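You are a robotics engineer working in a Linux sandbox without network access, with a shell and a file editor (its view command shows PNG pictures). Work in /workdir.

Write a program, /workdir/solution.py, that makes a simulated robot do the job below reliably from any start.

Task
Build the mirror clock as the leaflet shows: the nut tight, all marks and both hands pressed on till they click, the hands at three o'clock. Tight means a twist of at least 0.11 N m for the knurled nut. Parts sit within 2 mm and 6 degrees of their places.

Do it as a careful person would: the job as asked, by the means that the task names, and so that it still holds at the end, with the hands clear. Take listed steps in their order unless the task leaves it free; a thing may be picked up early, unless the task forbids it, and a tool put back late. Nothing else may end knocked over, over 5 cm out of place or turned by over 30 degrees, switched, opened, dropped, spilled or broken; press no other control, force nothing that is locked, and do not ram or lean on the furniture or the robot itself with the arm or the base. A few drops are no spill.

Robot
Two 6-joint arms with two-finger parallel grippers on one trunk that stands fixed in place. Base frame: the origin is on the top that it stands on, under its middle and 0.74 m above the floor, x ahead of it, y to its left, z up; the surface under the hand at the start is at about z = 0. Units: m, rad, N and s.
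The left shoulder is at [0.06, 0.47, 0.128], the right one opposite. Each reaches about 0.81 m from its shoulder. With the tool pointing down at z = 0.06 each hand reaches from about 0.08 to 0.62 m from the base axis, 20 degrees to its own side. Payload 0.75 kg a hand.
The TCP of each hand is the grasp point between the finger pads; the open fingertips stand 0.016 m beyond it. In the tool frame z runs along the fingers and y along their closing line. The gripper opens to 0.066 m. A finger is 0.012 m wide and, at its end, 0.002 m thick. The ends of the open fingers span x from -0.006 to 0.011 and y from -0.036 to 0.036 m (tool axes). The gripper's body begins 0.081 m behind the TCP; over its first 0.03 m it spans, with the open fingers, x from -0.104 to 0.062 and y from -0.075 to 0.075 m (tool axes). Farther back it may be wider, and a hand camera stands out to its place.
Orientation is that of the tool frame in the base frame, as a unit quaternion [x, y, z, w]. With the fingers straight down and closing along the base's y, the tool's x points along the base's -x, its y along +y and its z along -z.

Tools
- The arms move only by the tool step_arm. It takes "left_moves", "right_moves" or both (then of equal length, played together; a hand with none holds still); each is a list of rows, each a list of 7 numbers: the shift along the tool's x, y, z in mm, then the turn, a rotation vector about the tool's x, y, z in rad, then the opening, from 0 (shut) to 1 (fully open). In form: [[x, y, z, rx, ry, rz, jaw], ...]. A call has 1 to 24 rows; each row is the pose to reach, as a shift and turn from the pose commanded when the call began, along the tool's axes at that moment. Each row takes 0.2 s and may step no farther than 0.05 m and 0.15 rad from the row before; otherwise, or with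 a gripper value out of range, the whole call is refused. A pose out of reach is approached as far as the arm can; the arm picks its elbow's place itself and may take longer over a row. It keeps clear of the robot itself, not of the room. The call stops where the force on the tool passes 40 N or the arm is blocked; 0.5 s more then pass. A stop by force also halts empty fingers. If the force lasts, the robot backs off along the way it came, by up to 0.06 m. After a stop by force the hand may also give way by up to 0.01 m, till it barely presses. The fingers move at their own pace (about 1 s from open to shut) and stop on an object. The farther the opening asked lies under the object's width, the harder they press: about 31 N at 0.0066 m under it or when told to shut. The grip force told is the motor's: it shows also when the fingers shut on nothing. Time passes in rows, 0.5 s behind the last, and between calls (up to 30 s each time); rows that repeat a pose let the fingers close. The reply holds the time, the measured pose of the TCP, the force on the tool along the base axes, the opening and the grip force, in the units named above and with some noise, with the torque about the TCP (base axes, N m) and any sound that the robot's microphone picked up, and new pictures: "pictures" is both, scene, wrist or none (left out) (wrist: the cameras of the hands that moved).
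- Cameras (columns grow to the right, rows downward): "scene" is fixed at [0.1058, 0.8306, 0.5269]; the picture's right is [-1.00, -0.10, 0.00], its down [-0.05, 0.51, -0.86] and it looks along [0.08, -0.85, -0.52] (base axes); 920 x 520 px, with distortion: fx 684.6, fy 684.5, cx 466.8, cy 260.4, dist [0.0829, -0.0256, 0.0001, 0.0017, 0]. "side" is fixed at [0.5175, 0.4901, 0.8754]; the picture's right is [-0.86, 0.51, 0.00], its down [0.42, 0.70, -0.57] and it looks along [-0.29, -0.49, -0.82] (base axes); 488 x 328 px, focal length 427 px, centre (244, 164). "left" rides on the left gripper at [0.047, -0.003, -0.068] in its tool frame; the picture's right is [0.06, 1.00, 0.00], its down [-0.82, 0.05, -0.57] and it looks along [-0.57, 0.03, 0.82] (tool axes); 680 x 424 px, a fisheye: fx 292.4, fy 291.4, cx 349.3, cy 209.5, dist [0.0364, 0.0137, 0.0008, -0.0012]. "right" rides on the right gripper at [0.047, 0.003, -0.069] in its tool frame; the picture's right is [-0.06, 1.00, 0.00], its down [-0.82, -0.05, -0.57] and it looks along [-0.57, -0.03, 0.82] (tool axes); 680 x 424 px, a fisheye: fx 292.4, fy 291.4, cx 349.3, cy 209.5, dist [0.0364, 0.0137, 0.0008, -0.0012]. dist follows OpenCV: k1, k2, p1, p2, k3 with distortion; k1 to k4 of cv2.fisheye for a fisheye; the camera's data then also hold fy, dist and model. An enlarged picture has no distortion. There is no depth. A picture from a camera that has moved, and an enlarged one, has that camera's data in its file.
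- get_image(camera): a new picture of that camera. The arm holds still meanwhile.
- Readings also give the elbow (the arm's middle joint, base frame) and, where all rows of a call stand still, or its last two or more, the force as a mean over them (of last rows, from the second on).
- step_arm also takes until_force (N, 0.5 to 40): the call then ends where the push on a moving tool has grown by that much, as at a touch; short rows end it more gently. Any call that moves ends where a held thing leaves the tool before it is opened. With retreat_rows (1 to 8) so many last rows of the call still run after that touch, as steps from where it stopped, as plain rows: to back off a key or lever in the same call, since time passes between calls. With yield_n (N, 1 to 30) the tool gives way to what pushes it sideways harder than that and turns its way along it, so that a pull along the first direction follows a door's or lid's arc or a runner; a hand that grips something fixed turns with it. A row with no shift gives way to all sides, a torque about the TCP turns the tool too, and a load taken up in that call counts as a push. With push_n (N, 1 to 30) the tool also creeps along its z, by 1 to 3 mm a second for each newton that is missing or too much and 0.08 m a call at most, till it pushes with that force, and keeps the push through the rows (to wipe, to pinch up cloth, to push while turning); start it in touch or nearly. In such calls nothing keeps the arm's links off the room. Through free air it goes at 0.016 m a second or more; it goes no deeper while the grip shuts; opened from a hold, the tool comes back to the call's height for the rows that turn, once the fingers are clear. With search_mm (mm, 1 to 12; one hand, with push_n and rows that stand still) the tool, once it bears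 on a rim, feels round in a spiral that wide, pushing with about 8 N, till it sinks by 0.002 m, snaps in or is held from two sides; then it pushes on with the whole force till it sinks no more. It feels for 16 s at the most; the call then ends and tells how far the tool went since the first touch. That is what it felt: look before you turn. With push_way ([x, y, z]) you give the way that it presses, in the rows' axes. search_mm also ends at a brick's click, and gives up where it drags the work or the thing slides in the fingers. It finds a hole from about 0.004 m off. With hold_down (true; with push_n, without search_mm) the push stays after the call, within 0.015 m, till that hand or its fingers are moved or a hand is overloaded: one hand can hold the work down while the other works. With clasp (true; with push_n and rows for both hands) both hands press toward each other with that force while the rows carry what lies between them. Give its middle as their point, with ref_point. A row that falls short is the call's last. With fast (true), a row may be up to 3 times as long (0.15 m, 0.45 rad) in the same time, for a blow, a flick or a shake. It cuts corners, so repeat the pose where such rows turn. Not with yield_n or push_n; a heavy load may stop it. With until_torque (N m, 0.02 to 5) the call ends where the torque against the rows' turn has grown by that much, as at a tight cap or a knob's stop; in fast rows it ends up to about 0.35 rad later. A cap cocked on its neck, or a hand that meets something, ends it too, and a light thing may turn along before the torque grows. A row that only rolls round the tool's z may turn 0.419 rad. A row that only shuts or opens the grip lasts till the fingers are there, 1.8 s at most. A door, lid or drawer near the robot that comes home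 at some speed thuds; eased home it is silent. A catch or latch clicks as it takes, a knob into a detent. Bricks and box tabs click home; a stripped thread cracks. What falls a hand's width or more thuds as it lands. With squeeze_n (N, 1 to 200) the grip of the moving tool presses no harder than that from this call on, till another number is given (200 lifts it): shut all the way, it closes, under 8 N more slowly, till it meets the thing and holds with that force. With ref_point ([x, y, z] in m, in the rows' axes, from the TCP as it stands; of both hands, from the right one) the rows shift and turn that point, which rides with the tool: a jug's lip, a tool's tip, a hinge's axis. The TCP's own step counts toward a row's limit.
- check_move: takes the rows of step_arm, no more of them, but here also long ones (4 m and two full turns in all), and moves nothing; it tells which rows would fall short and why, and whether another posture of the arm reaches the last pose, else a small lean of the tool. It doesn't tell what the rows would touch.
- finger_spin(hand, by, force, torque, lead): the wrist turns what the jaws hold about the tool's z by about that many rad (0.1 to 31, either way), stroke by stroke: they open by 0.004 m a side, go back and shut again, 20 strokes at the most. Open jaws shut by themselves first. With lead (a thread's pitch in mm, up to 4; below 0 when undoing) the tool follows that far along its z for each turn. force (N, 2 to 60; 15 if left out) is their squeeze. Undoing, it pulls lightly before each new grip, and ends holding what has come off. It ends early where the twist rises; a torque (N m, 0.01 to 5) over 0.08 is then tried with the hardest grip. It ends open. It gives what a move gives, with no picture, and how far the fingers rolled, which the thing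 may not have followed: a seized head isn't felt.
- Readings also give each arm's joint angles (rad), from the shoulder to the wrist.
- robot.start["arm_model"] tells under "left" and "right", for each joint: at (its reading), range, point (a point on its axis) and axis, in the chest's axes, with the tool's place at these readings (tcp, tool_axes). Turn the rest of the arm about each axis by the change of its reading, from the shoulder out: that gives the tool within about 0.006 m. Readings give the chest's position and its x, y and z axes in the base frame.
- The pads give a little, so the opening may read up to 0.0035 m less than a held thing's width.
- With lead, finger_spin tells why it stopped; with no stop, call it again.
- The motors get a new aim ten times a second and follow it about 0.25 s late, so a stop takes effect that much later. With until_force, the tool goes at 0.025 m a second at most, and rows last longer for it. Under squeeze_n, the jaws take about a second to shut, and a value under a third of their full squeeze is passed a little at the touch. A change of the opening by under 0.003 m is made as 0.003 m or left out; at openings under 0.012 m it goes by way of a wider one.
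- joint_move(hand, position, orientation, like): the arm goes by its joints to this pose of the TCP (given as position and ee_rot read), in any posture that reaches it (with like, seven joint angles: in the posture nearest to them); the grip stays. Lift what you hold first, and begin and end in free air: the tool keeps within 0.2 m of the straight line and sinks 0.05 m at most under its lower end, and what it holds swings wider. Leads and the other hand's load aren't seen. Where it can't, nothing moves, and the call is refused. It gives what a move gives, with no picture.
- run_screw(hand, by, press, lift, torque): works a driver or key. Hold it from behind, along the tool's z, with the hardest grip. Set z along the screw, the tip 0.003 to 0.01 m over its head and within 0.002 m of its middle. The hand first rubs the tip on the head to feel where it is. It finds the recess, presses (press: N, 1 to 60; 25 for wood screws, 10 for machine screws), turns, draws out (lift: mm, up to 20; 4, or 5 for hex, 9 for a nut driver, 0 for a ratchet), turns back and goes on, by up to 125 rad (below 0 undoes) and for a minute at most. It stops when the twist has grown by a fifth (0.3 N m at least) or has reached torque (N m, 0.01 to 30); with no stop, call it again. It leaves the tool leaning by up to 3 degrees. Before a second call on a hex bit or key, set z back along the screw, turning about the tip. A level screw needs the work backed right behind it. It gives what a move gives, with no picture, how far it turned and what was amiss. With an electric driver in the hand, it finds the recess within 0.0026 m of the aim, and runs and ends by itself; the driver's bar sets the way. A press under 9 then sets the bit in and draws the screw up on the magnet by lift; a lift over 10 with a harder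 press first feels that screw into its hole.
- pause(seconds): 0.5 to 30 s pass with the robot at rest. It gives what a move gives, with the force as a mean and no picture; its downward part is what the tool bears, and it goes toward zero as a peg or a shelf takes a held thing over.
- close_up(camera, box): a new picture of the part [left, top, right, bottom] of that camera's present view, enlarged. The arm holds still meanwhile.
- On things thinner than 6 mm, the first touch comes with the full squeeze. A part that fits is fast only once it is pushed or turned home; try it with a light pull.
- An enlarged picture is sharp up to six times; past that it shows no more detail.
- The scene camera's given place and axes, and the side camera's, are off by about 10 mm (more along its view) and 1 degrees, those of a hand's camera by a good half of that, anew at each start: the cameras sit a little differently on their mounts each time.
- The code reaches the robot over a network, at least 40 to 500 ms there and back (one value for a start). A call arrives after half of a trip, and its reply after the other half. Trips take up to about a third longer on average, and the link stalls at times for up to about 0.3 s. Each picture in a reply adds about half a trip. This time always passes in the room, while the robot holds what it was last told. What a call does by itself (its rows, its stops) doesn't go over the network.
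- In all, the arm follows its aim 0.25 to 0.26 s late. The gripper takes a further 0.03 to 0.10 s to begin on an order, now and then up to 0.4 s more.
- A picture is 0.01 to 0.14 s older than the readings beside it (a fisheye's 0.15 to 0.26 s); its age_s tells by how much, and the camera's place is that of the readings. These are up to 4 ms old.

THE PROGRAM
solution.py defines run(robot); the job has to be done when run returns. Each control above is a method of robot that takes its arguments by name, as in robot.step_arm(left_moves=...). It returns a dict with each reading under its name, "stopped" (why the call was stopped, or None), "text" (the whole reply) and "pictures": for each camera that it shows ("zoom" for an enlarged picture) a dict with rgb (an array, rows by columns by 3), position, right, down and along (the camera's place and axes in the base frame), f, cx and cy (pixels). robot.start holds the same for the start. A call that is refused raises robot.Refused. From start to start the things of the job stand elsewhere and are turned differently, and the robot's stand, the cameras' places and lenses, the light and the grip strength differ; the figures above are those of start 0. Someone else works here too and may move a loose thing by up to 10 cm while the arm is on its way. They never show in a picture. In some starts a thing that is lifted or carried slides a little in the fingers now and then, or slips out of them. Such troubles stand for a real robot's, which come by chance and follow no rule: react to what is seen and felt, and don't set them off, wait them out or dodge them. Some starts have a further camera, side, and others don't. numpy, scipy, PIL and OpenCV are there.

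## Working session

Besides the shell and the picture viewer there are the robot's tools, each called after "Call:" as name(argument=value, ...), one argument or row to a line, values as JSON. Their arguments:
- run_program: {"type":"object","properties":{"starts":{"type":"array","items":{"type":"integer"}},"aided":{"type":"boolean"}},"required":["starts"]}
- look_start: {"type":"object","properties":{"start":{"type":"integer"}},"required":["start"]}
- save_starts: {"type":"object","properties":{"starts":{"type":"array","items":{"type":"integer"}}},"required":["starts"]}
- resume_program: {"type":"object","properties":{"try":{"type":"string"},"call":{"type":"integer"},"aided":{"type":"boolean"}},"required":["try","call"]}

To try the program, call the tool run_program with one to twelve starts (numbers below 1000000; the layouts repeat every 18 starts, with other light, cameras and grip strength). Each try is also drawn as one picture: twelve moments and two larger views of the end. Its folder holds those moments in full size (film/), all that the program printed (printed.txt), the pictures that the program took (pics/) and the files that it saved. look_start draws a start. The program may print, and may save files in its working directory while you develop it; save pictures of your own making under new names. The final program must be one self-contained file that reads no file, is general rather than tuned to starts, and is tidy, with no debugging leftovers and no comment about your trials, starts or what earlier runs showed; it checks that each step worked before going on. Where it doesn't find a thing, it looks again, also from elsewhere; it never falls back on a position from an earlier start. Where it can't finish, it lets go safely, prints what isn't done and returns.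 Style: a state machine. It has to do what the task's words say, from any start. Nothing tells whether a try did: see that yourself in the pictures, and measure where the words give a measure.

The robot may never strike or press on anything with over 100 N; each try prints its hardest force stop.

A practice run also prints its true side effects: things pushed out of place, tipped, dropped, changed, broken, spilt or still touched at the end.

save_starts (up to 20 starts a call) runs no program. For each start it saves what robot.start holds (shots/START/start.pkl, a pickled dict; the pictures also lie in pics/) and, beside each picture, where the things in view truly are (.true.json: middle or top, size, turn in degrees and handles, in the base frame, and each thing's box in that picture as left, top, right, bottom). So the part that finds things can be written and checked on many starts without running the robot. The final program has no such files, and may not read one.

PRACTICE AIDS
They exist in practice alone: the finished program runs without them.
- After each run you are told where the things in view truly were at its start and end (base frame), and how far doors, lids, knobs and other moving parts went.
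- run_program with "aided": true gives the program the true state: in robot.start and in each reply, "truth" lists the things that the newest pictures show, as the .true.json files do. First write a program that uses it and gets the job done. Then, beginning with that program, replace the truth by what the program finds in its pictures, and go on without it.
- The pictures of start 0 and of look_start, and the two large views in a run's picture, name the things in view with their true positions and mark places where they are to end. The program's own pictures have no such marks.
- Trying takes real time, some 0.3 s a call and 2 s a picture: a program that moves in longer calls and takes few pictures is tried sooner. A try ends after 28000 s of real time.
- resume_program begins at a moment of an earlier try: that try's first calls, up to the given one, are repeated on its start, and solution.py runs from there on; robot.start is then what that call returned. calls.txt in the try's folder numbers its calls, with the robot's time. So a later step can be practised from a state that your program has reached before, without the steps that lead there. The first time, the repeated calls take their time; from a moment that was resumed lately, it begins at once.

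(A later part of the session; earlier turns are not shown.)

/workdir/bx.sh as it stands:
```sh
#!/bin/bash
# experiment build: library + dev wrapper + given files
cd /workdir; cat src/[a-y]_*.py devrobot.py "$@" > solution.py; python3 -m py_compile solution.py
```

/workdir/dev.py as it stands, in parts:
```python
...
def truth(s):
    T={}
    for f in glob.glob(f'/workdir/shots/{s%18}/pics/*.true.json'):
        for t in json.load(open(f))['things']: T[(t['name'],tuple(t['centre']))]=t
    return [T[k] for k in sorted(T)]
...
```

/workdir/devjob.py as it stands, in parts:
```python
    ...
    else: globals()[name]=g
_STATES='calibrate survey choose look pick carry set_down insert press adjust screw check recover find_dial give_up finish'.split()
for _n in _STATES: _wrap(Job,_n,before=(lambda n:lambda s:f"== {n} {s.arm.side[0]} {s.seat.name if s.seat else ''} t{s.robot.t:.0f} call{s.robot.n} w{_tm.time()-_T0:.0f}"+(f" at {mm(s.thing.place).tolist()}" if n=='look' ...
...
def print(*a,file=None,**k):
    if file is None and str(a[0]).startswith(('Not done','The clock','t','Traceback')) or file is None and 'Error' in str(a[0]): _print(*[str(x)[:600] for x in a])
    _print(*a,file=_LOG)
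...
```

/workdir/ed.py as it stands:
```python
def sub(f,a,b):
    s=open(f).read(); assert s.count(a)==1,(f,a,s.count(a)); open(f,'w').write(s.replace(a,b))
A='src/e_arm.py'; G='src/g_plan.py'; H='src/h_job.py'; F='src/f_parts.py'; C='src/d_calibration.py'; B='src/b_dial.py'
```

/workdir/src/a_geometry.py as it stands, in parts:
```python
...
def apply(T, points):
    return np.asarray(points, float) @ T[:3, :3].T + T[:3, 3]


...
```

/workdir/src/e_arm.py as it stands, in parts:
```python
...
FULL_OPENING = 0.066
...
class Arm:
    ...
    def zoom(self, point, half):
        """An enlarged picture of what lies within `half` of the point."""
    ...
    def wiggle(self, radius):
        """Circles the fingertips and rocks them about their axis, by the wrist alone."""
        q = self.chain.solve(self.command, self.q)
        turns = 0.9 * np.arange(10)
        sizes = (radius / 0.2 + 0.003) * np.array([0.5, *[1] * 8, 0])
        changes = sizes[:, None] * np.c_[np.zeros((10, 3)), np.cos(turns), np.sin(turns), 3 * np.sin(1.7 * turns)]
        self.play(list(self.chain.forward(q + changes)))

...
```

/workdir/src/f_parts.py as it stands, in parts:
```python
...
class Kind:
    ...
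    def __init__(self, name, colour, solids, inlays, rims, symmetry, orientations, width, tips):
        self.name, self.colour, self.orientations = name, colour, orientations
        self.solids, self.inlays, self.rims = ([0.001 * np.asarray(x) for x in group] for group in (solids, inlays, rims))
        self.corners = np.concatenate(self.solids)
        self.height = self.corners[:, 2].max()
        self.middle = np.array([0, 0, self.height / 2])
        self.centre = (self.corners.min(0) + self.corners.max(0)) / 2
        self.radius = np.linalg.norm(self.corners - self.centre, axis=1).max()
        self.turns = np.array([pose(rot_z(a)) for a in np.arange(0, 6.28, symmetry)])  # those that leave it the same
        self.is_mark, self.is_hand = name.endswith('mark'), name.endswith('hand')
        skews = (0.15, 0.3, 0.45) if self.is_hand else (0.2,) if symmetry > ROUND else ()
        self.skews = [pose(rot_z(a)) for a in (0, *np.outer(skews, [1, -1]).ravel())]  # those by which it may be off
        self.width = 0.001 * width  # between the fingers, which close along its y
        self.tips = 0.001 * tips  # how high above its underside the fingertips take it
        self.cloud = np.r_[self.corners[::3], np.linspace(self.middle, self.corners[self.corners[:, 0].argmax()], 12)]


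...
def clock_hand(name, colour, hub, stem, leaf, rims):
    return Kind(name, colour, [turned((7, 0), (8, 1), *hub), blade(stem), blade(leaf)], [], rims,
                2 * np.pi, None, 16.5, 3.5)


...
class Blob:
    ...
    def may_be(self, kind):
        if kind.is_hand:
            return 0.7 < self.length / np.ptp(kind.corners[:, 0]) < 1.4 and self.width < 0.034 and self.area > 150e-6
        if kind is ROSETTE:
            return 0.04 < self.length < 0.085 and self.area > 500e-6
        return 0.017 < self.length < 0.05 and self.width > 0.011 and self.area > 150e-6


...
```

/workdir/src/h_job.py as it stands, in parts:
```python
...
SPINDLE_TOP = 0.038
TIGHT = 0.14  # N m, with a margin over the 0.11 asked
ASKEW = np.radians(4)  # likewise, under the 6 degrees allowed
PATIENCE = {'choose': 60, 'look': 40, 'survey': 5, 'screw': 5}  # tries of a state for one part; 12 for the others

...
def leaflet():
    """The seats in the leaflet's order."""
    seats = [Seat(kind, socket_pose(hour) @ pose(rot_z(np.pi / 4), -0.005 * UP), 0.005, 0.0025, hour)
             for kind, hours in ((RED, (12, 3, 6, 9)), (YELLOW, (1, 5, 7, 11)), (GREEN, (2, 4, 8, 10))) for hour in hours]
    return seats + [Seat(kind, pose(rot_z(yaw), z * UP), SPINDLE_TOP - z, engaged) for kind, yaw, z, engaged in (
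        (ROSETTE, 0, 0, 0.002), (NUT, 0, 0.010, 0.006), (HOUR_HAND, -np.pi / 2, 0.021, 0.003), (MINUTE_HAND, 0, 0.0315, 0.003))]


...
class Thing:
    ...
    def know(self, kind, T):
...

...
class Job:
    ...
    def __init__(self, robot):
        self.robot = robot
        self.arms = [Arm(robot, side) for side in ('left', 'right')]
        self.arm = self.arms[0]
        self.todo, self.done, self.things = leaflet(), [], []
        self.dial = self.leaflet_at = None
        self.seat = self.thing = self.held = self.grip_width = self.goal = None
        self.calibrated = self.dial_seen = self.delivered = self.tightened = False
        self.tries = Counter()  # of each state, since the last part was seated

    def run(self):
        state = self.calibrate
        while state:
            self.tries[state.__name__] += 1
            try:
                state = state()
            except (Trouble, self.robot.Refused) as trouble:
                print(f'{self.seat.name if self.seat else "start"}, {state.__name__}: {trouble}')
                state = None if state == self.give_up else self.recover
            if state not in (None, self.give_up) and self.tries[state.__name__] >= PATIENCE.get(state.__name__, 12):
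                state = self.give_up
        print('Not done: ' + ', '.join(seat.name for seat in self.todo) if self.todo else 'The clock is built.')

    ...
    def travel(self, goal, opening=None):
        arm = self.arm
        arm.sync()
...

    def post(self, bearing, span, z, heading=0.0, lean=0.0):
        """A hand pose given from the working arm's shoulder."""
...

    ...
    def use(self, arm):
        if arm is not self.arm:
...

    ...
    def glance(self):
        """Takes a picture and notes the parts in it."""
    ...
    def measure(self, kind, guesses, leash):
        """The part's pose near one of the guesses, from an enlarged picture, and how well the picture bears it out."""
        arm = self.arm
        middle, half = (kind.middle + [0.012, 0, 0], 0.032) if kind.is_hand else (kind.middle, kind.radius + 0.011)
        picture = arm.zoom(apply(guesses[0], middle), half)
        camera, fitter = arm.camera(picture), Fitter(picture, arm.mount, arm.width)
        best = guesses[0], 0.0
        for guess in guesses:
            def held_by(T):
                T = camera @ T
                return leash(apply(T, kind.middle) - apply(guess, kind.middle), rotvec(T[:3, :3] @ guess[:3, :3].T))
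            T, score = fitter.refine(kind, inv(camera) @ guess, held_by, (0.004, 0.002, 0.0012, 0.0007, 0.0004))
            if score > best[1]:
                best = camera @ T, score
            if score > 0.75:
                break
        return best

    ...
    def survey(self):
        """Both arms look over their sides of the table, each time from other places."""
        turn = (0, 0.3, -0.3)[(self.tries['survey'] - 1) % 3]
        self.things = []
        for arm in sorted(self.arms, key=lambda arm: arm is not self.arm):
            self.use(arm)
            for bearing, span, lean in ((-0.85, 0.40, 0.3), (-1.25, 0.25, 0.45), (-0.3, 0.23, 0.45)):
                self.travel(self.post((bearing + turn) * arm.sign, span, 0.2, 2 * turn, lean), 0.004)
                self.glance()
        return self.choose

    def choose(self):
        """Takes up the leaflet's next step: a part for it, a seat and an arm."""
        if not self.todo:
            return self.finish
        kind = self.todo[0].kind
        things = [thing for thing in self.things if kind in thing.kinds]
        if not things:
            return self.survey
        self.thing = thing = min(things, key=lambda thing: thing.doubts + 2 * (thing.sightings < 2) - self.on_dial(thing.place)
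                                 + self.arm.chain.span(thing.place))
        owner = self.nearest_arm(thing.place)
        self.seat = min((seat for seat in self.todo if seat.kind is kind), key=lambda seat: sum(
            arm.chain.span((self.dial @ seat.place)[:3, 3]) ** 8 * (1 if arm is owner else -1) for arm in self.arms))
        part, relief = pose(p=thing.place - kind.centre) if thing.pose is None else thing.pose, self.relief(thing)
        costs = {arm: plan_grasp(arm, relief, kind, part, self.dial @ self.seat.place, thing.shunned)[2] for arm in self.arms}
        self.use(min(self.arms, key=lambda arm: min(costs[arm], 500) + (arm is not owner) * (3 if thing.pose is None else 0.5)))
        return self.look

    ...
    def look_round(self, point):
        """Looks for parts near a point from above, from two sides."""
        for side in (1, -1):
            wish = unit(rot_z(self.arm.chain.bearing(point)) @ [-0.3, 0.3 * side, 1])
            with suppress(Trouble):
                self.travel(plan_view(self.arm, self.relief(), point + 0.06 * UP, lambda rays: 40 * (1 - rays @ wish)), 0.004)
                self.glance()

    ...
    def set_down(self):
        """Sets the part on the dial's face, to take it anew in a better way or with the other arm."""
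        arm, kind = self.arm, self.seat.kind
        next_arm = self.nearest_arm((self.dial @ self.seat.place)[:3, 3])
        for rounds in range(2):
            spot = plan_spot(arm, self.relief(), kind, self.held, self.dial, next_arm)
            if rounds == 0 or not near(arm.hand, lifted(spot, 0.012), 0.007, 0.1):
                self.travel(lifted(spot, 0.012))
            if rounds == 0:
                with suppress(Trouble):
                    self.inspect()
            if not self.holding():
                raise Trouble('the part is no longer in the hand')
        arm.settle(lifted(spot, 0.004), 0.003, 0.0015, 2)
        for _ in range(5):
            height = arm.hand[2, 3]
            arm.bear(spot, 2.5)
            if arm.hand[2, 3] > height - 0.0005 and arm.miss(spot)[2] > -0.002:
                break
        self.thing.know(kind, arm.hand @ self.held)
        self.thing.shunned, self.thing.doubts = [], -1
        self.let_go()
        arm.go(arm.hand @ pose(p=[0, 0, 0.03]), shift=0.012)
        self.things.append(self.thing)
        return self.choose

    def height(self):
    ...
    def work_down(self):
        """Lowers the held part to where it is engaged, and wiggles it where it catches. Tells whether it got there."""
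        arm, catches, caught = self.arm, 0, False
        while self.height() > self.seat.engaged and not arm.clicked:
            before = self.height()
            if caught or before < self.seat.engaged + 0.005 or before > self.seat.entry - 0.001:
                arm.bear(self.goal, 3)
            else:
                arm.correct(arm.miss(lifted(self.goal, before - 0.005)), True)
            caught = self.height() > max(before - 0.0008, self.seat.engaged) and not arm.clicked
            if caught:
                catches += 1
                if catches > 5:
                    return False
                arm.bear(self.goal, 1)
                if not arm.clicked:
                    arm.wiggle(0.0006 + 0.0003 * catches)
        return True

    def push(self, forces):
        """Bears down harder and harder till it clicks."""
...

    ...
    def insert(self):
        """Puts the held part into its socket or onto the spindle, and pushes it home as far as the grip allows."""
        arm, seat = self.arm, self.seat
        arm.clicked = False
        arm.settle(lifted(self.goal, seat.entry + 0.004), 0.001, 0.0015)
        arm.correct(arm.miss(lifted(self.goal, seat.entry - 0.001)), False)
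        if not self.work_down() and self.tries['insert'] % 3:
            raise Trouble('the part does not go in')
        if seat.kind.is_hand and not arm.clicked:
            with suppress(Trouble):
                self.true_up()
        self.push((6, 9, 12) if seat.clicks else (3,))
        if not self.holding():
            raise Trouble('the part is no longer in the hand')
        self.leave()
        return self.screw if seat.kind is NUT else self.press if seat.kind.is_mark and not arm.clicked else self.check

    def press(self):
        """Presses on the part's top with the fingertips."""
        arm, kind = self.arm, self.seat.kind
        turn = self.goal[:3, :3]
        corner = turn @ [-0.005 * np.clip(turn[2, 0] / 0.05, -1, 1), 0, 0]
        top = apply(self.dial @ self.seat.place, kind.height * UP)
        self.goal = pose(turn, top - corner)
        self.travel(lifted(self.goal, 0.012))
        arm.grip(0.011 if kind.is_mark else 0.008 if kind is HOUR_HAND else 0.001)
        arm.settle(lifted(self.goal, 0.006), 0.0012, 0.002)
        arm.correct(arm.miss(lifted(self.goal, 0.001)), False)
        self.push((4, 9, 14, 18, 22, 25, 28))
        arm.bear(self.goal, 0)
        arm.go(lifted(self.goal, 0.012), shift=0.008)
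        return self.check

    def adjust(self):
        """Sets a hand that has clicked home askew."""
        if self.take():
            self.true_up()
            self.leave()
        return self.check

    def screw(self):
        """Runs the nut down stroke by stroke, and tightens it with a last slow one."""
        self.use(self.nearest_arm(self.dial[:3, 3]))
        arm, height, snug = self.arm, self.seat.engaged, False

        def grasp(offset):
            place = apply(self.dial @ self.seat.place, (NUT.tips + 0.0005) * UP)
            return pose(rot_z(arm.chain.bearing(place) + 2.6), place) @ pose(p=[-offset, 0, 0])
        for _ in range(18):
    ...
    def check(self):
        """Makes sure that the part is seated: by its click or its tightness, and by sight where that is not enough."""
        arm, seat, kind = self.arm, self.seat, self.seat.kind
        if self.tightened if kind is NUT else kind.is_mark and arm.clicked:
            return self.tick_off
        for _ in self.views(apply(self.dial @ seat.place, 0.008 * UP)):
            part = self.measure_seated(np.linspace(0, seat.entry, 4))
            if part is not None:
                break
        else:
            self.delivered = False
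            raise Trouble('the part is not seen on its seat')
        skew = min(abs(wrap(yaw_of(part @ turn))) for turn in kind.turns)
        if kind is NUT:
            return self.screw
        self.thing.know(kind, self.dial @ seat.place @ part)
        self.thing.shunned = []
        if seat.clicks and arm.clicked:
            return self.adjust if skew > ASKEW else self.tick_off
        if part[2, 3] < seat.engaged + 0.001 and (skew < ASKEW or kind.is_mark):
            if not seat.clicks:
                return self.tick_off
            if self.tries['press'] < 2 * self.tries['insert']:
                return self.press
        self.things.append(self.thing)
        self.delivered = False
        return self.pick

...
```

View /workdir/my/v.png

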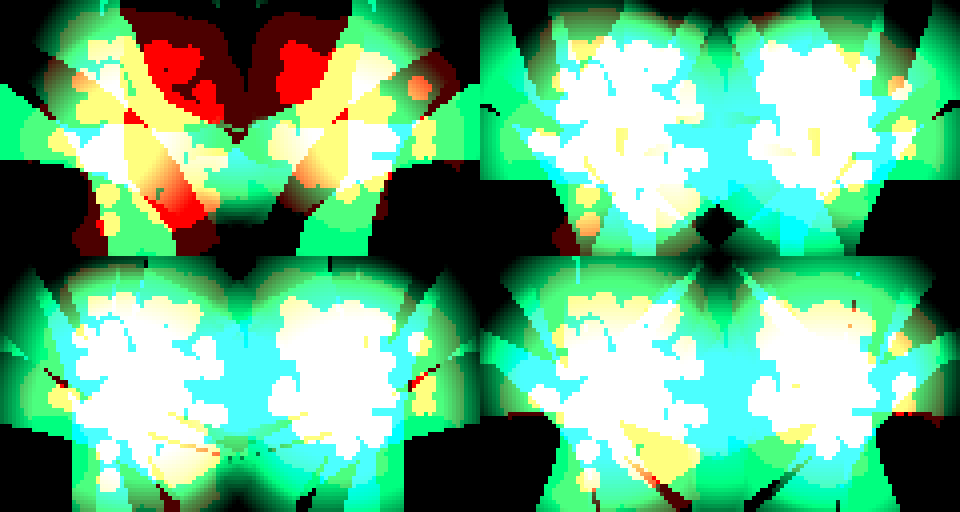

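```bash
cd /workdir && python3 - <<'E'
from ed import *
sub(H,"""        turn = (0, 0.3, -0.3)[(self.tries['survey'] - 1) % 3]
        self.things = []
        for arm in sorted(self.arms, key=lambda arm: arm is not self.arm):
            self.use(arm)
            for bearing, span, lean in ((-0.85, 0.40, 0.3), (-1.25, 0.25, 0.45), (-0.3, 0.23, 0.45)):
                self.travel(self.post((bearing + turn) * arm.sign, span, 0.2, 2 * turn, lean), 0.004)
                self.glance()
""","""        self.things = []
        for arm in sorted(self.arms, key=lambda arm: arm is not self.arm):
            self.use(arm)
            for bearing, span, heading in SURVEYS[(self.tries['survey'] - 1) % len(SURVEYS)]:
                self.travel(self.post(bearing * arm.sign, span, 0.2, heading * arm.sign, 0.4), FULL_OPENING)
                self.glance()
""")
sub(H,"""PATIENCE =""","""SURVEYS = (((-1.3, 0.38, -0.5), (-1.0, 0.3, 0), (-0.75, 0.22, 0.5), (-0.5, 0.22, -0.5)),  # bearing, span, heading of the left hand
           ((-1.0, 0.3, -0.5), (-1.0, 0.22, -0.5), (-1.0, 0.22, 0.5), (-0.75, 0.3, 0)),
           ((-1.3, 0.22, -0.5), (-1.0, 0.22, 0), (-0.75, 0.3, 0.5), (-0.75, 0.3, -0.5)))
PATIENCE =""")
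sub(H,"lambda rays: 40 * (1 - rays @ wish)), 0.004)","lambda rays: 40 * (1 - rays @ wish)), FULL_OPENING)")
sub(H,"""        things = [thing for thing in self.things if kind in thing.kinds]
""","""        things = ([thing for thing in self.things if kind in thing.kinds]
                  or [thing for thing in self.things if thing.colour == kind.colour and thing.pose is None and not thing.doubts])
""")
sub(H,"ASKEW = np.radians(4)  # likewise, under the 6 degrees allowed","ASKEW, ALLOWED = np.radians([2.5, 6])  # how far off a part may point before it is pressed home, and after")
s=open(H).read(); a=s.index("    def adjust(self):"); b=s.index("    def screw(self):"); open(H,'w').write(s[:a]+s[b:])
sub(H,"""        self.thing.know(kind, self.dial @ seat.place @ part)
        self.thing.shunned = []
        if seat.clicks and arm.clicked:
            return self.adjust if skew > ASKEW else self.tick_off
""","""        if seat.clicks and arm.clicked:
            if skew > ALLOWED:
                self.faults.append(f'the {kind.name} is locked {np.degrees(skew):.0f} degrees off')
            return self.tick_off
""")
sub(H,"(skew < ASKEW or kind.is_mark)","(skew < ASKEW or not kind.is_hand and skew < 0.7 * ALLOWED or kind.is_mark)")
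sub(H,"""        self.things.append(self.thing)
        self.delivered = False
""","""        self.thing.know(kind, self.dial @ seat.place @ part)
        self.thing.shunned = []
        self.things.append(self.thing)
        self.delivered = False
""")
sub(H,"self.todo, self.done, self.things = leaflet(), [], []","self.todo, self.done, self.things, self.faults = leaflet(), [], [], []")
sub(H,"""        print('Not done: ' + ', '.join(seat.name for seat in self.todo) if self.todo else 'The clock is built.')""",
"""        left = [seat.name for seat in self.todo] + self.faults
        print('Not done: ' + ', '.join(left) if left else 'The clock is built.')""")
sub(H,"arm.wiggle(0.0006 + 0.0003 * catches)","arm.wiggle(0.0009 * catches ** 0.75)")
sub(H,"self.push((6, 9, 12) if seat.clicks else (3,))","self.push(FORCES if seat.kind.is_hand else (6, 9, 12) if seat.clicks else (3,))")
sub(H,"self.push((4, 9, 14, 18, 22, 25, 28))","self.push(FORCES)")
sub(H,"TIGHT = 0.14","FORCES = (4, 9, 14, 18, 22, 25, 28)  # N, the steps in which a part is pressed home\nTIGHT = 0.14")
sub(H,"middle, half = (kind.middle + [0.012, 0, 0], 0.032) if kind.is_hand else (kind.middle, kind.radius + 0.011)\n        picture = arm.zoom(apply(guesses[0], middle), half)","picture = arm.zoom(apply(guesses[0], kind.centre), kind.radius + 0.011)")
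sub(G,"""    if kind.is_hand:
        ways.append((-ways[0][0], *ways[0][1:]))
""","""    if kind.is_hand:  # along the blade, so that one fingertip can bear on its root
        ways = [([sense, 0, 0], *ways[0][1:]) for sense in (-1, 1)]
""")
sub(F,"2 * np.pi, None, 16.5, 3.5)","2 * np.pi, None, 16.5, 4.8)")
sub(F,"self.width = 0.001 * width  # between the fingers, which close along its y","self.width = 0.001 * width  # between the fingers")
E
sed -i "s/insert press adjust screw/insert press screw/" devjob.py
cat > o_hands.py <<'E'
ONLY=lambda s:s.kind.is_hand
LIMIT=560
E
./bx.sh devjob.py o_hands.py && python3 tplan.py 2>&1 | tail -20
```

```text
0 [297.  -7.] OK 7 l:r9:4t23 r:g2:23>down21 r:g4:23>down21
1 [204.  -6.] OK 20 l:g10:37>down21
2 [254. -14.] OK 14 l:r6:7t23 r:y1:50>down101
3 [244. -13.] OK 18 l:r6:3t17 r:y1:4t21
4 [319. -65.] OK 13 l:r9:4t15 l:r6:10t23 r:r12:25>down33 l:y11:2t17 l:ho:10t17
5 [331.  35.] OK 9 l:r12:11t21 l:g10:19>down17 r:nu:6t19
6 [303. -60.] OK 13 l:ho:9t11
7 [257.  -0.] OK 17 r:r12:4t21 r:y1:30>down31
8 [298.  41.] OK 13 r:r3:9t17 r:y1:3t16 l:g10:45>down90
9 [310.  38.] OK 12 l:g10:4t23
10 [266.  -4.] OK 17 l:ho:83t11
11 [ 307. -106.] OK 12 l:r6:12t23 r:y1:54>down90 r:g2:42>down90 l:ro:12>down11 r:nu:5t20
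12 [196. -11.] OK 24 r:y1:2t17
13 [301. -51.] OK 6 
14 [320.  38.] OK 9 r:y1:23>down27 l:g10:4t23
15 [263. -19.] OK 12 
16 [255.   3.] OK 16 l:r9:28>down21
17 [261.  -9.] OK 15 
5.961267471313477
```

```bash
cd /workdir && python3 - <<'E'
from ed import *
sub(G,"""    if kind.is_hand:  # along the blade, so that one fingertip can bear on its root
        ways = [([sense, 0, 0], *ways[0][1:]) for sense in (-1, 1)]
""","""    if kind.is_hand:  # best along the blade, so that one fingertip can bear on its root
        ways = [(sense * axis, *ways[0][1:3], cost) for sense in (-1, 1) for axis, cost in zip(np.eye(3), (0, 20))]
""")
sub(H,"        self.push(FORCES if seat.kind.is_hand else (6, 9, 12) if seat.clicks else (3,))","        on_blade = seat.kind.is_hand and abs(self.held[1, 0]) > 0.7\n        self.push(FORCES if on_blade else (6, 9, 12) if seat.clicks else (3,))")
E
./bx.sh devjob.py o_hands.py && python3 tplan.py 2>&1 | grep -E 'ho:|mi:'; python3 - <<'E'
from dev import *
for t in truth(10):
    if 'hand' in t['name'] or 'dial' in t['name']: print(t)
E
```

```text
4 [319. -65.] OK 13 l:r9:4t15 l:r6:10t23 r:r12:25>down33 l:y11:2t17 l:ho:10t17
6 [303. -60.] OK 13 l:ho:9t11
10 [266.  -4.] OK 17 l:ho:27t6
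{'name': 'hour hand', 'centre': [0.261, 0.162, 0.013], 'size': [0.064, 0.017, 0.01], 'yaw': 87.0, 'tilt': 0, 'foot_top_z': [0.008, 0.018], 'box': [323, 7, 385, 26]}
{'name': 'minute hand', 'centre': [0.381, -0.241, 0.015], 'size': [0.017, 0.088, 0.013], 'yaw': -168.0, 'tilt': 0, 'foot_top_z': [0.008, 0.021], 'box': [58, 122, 94, 145]}
```

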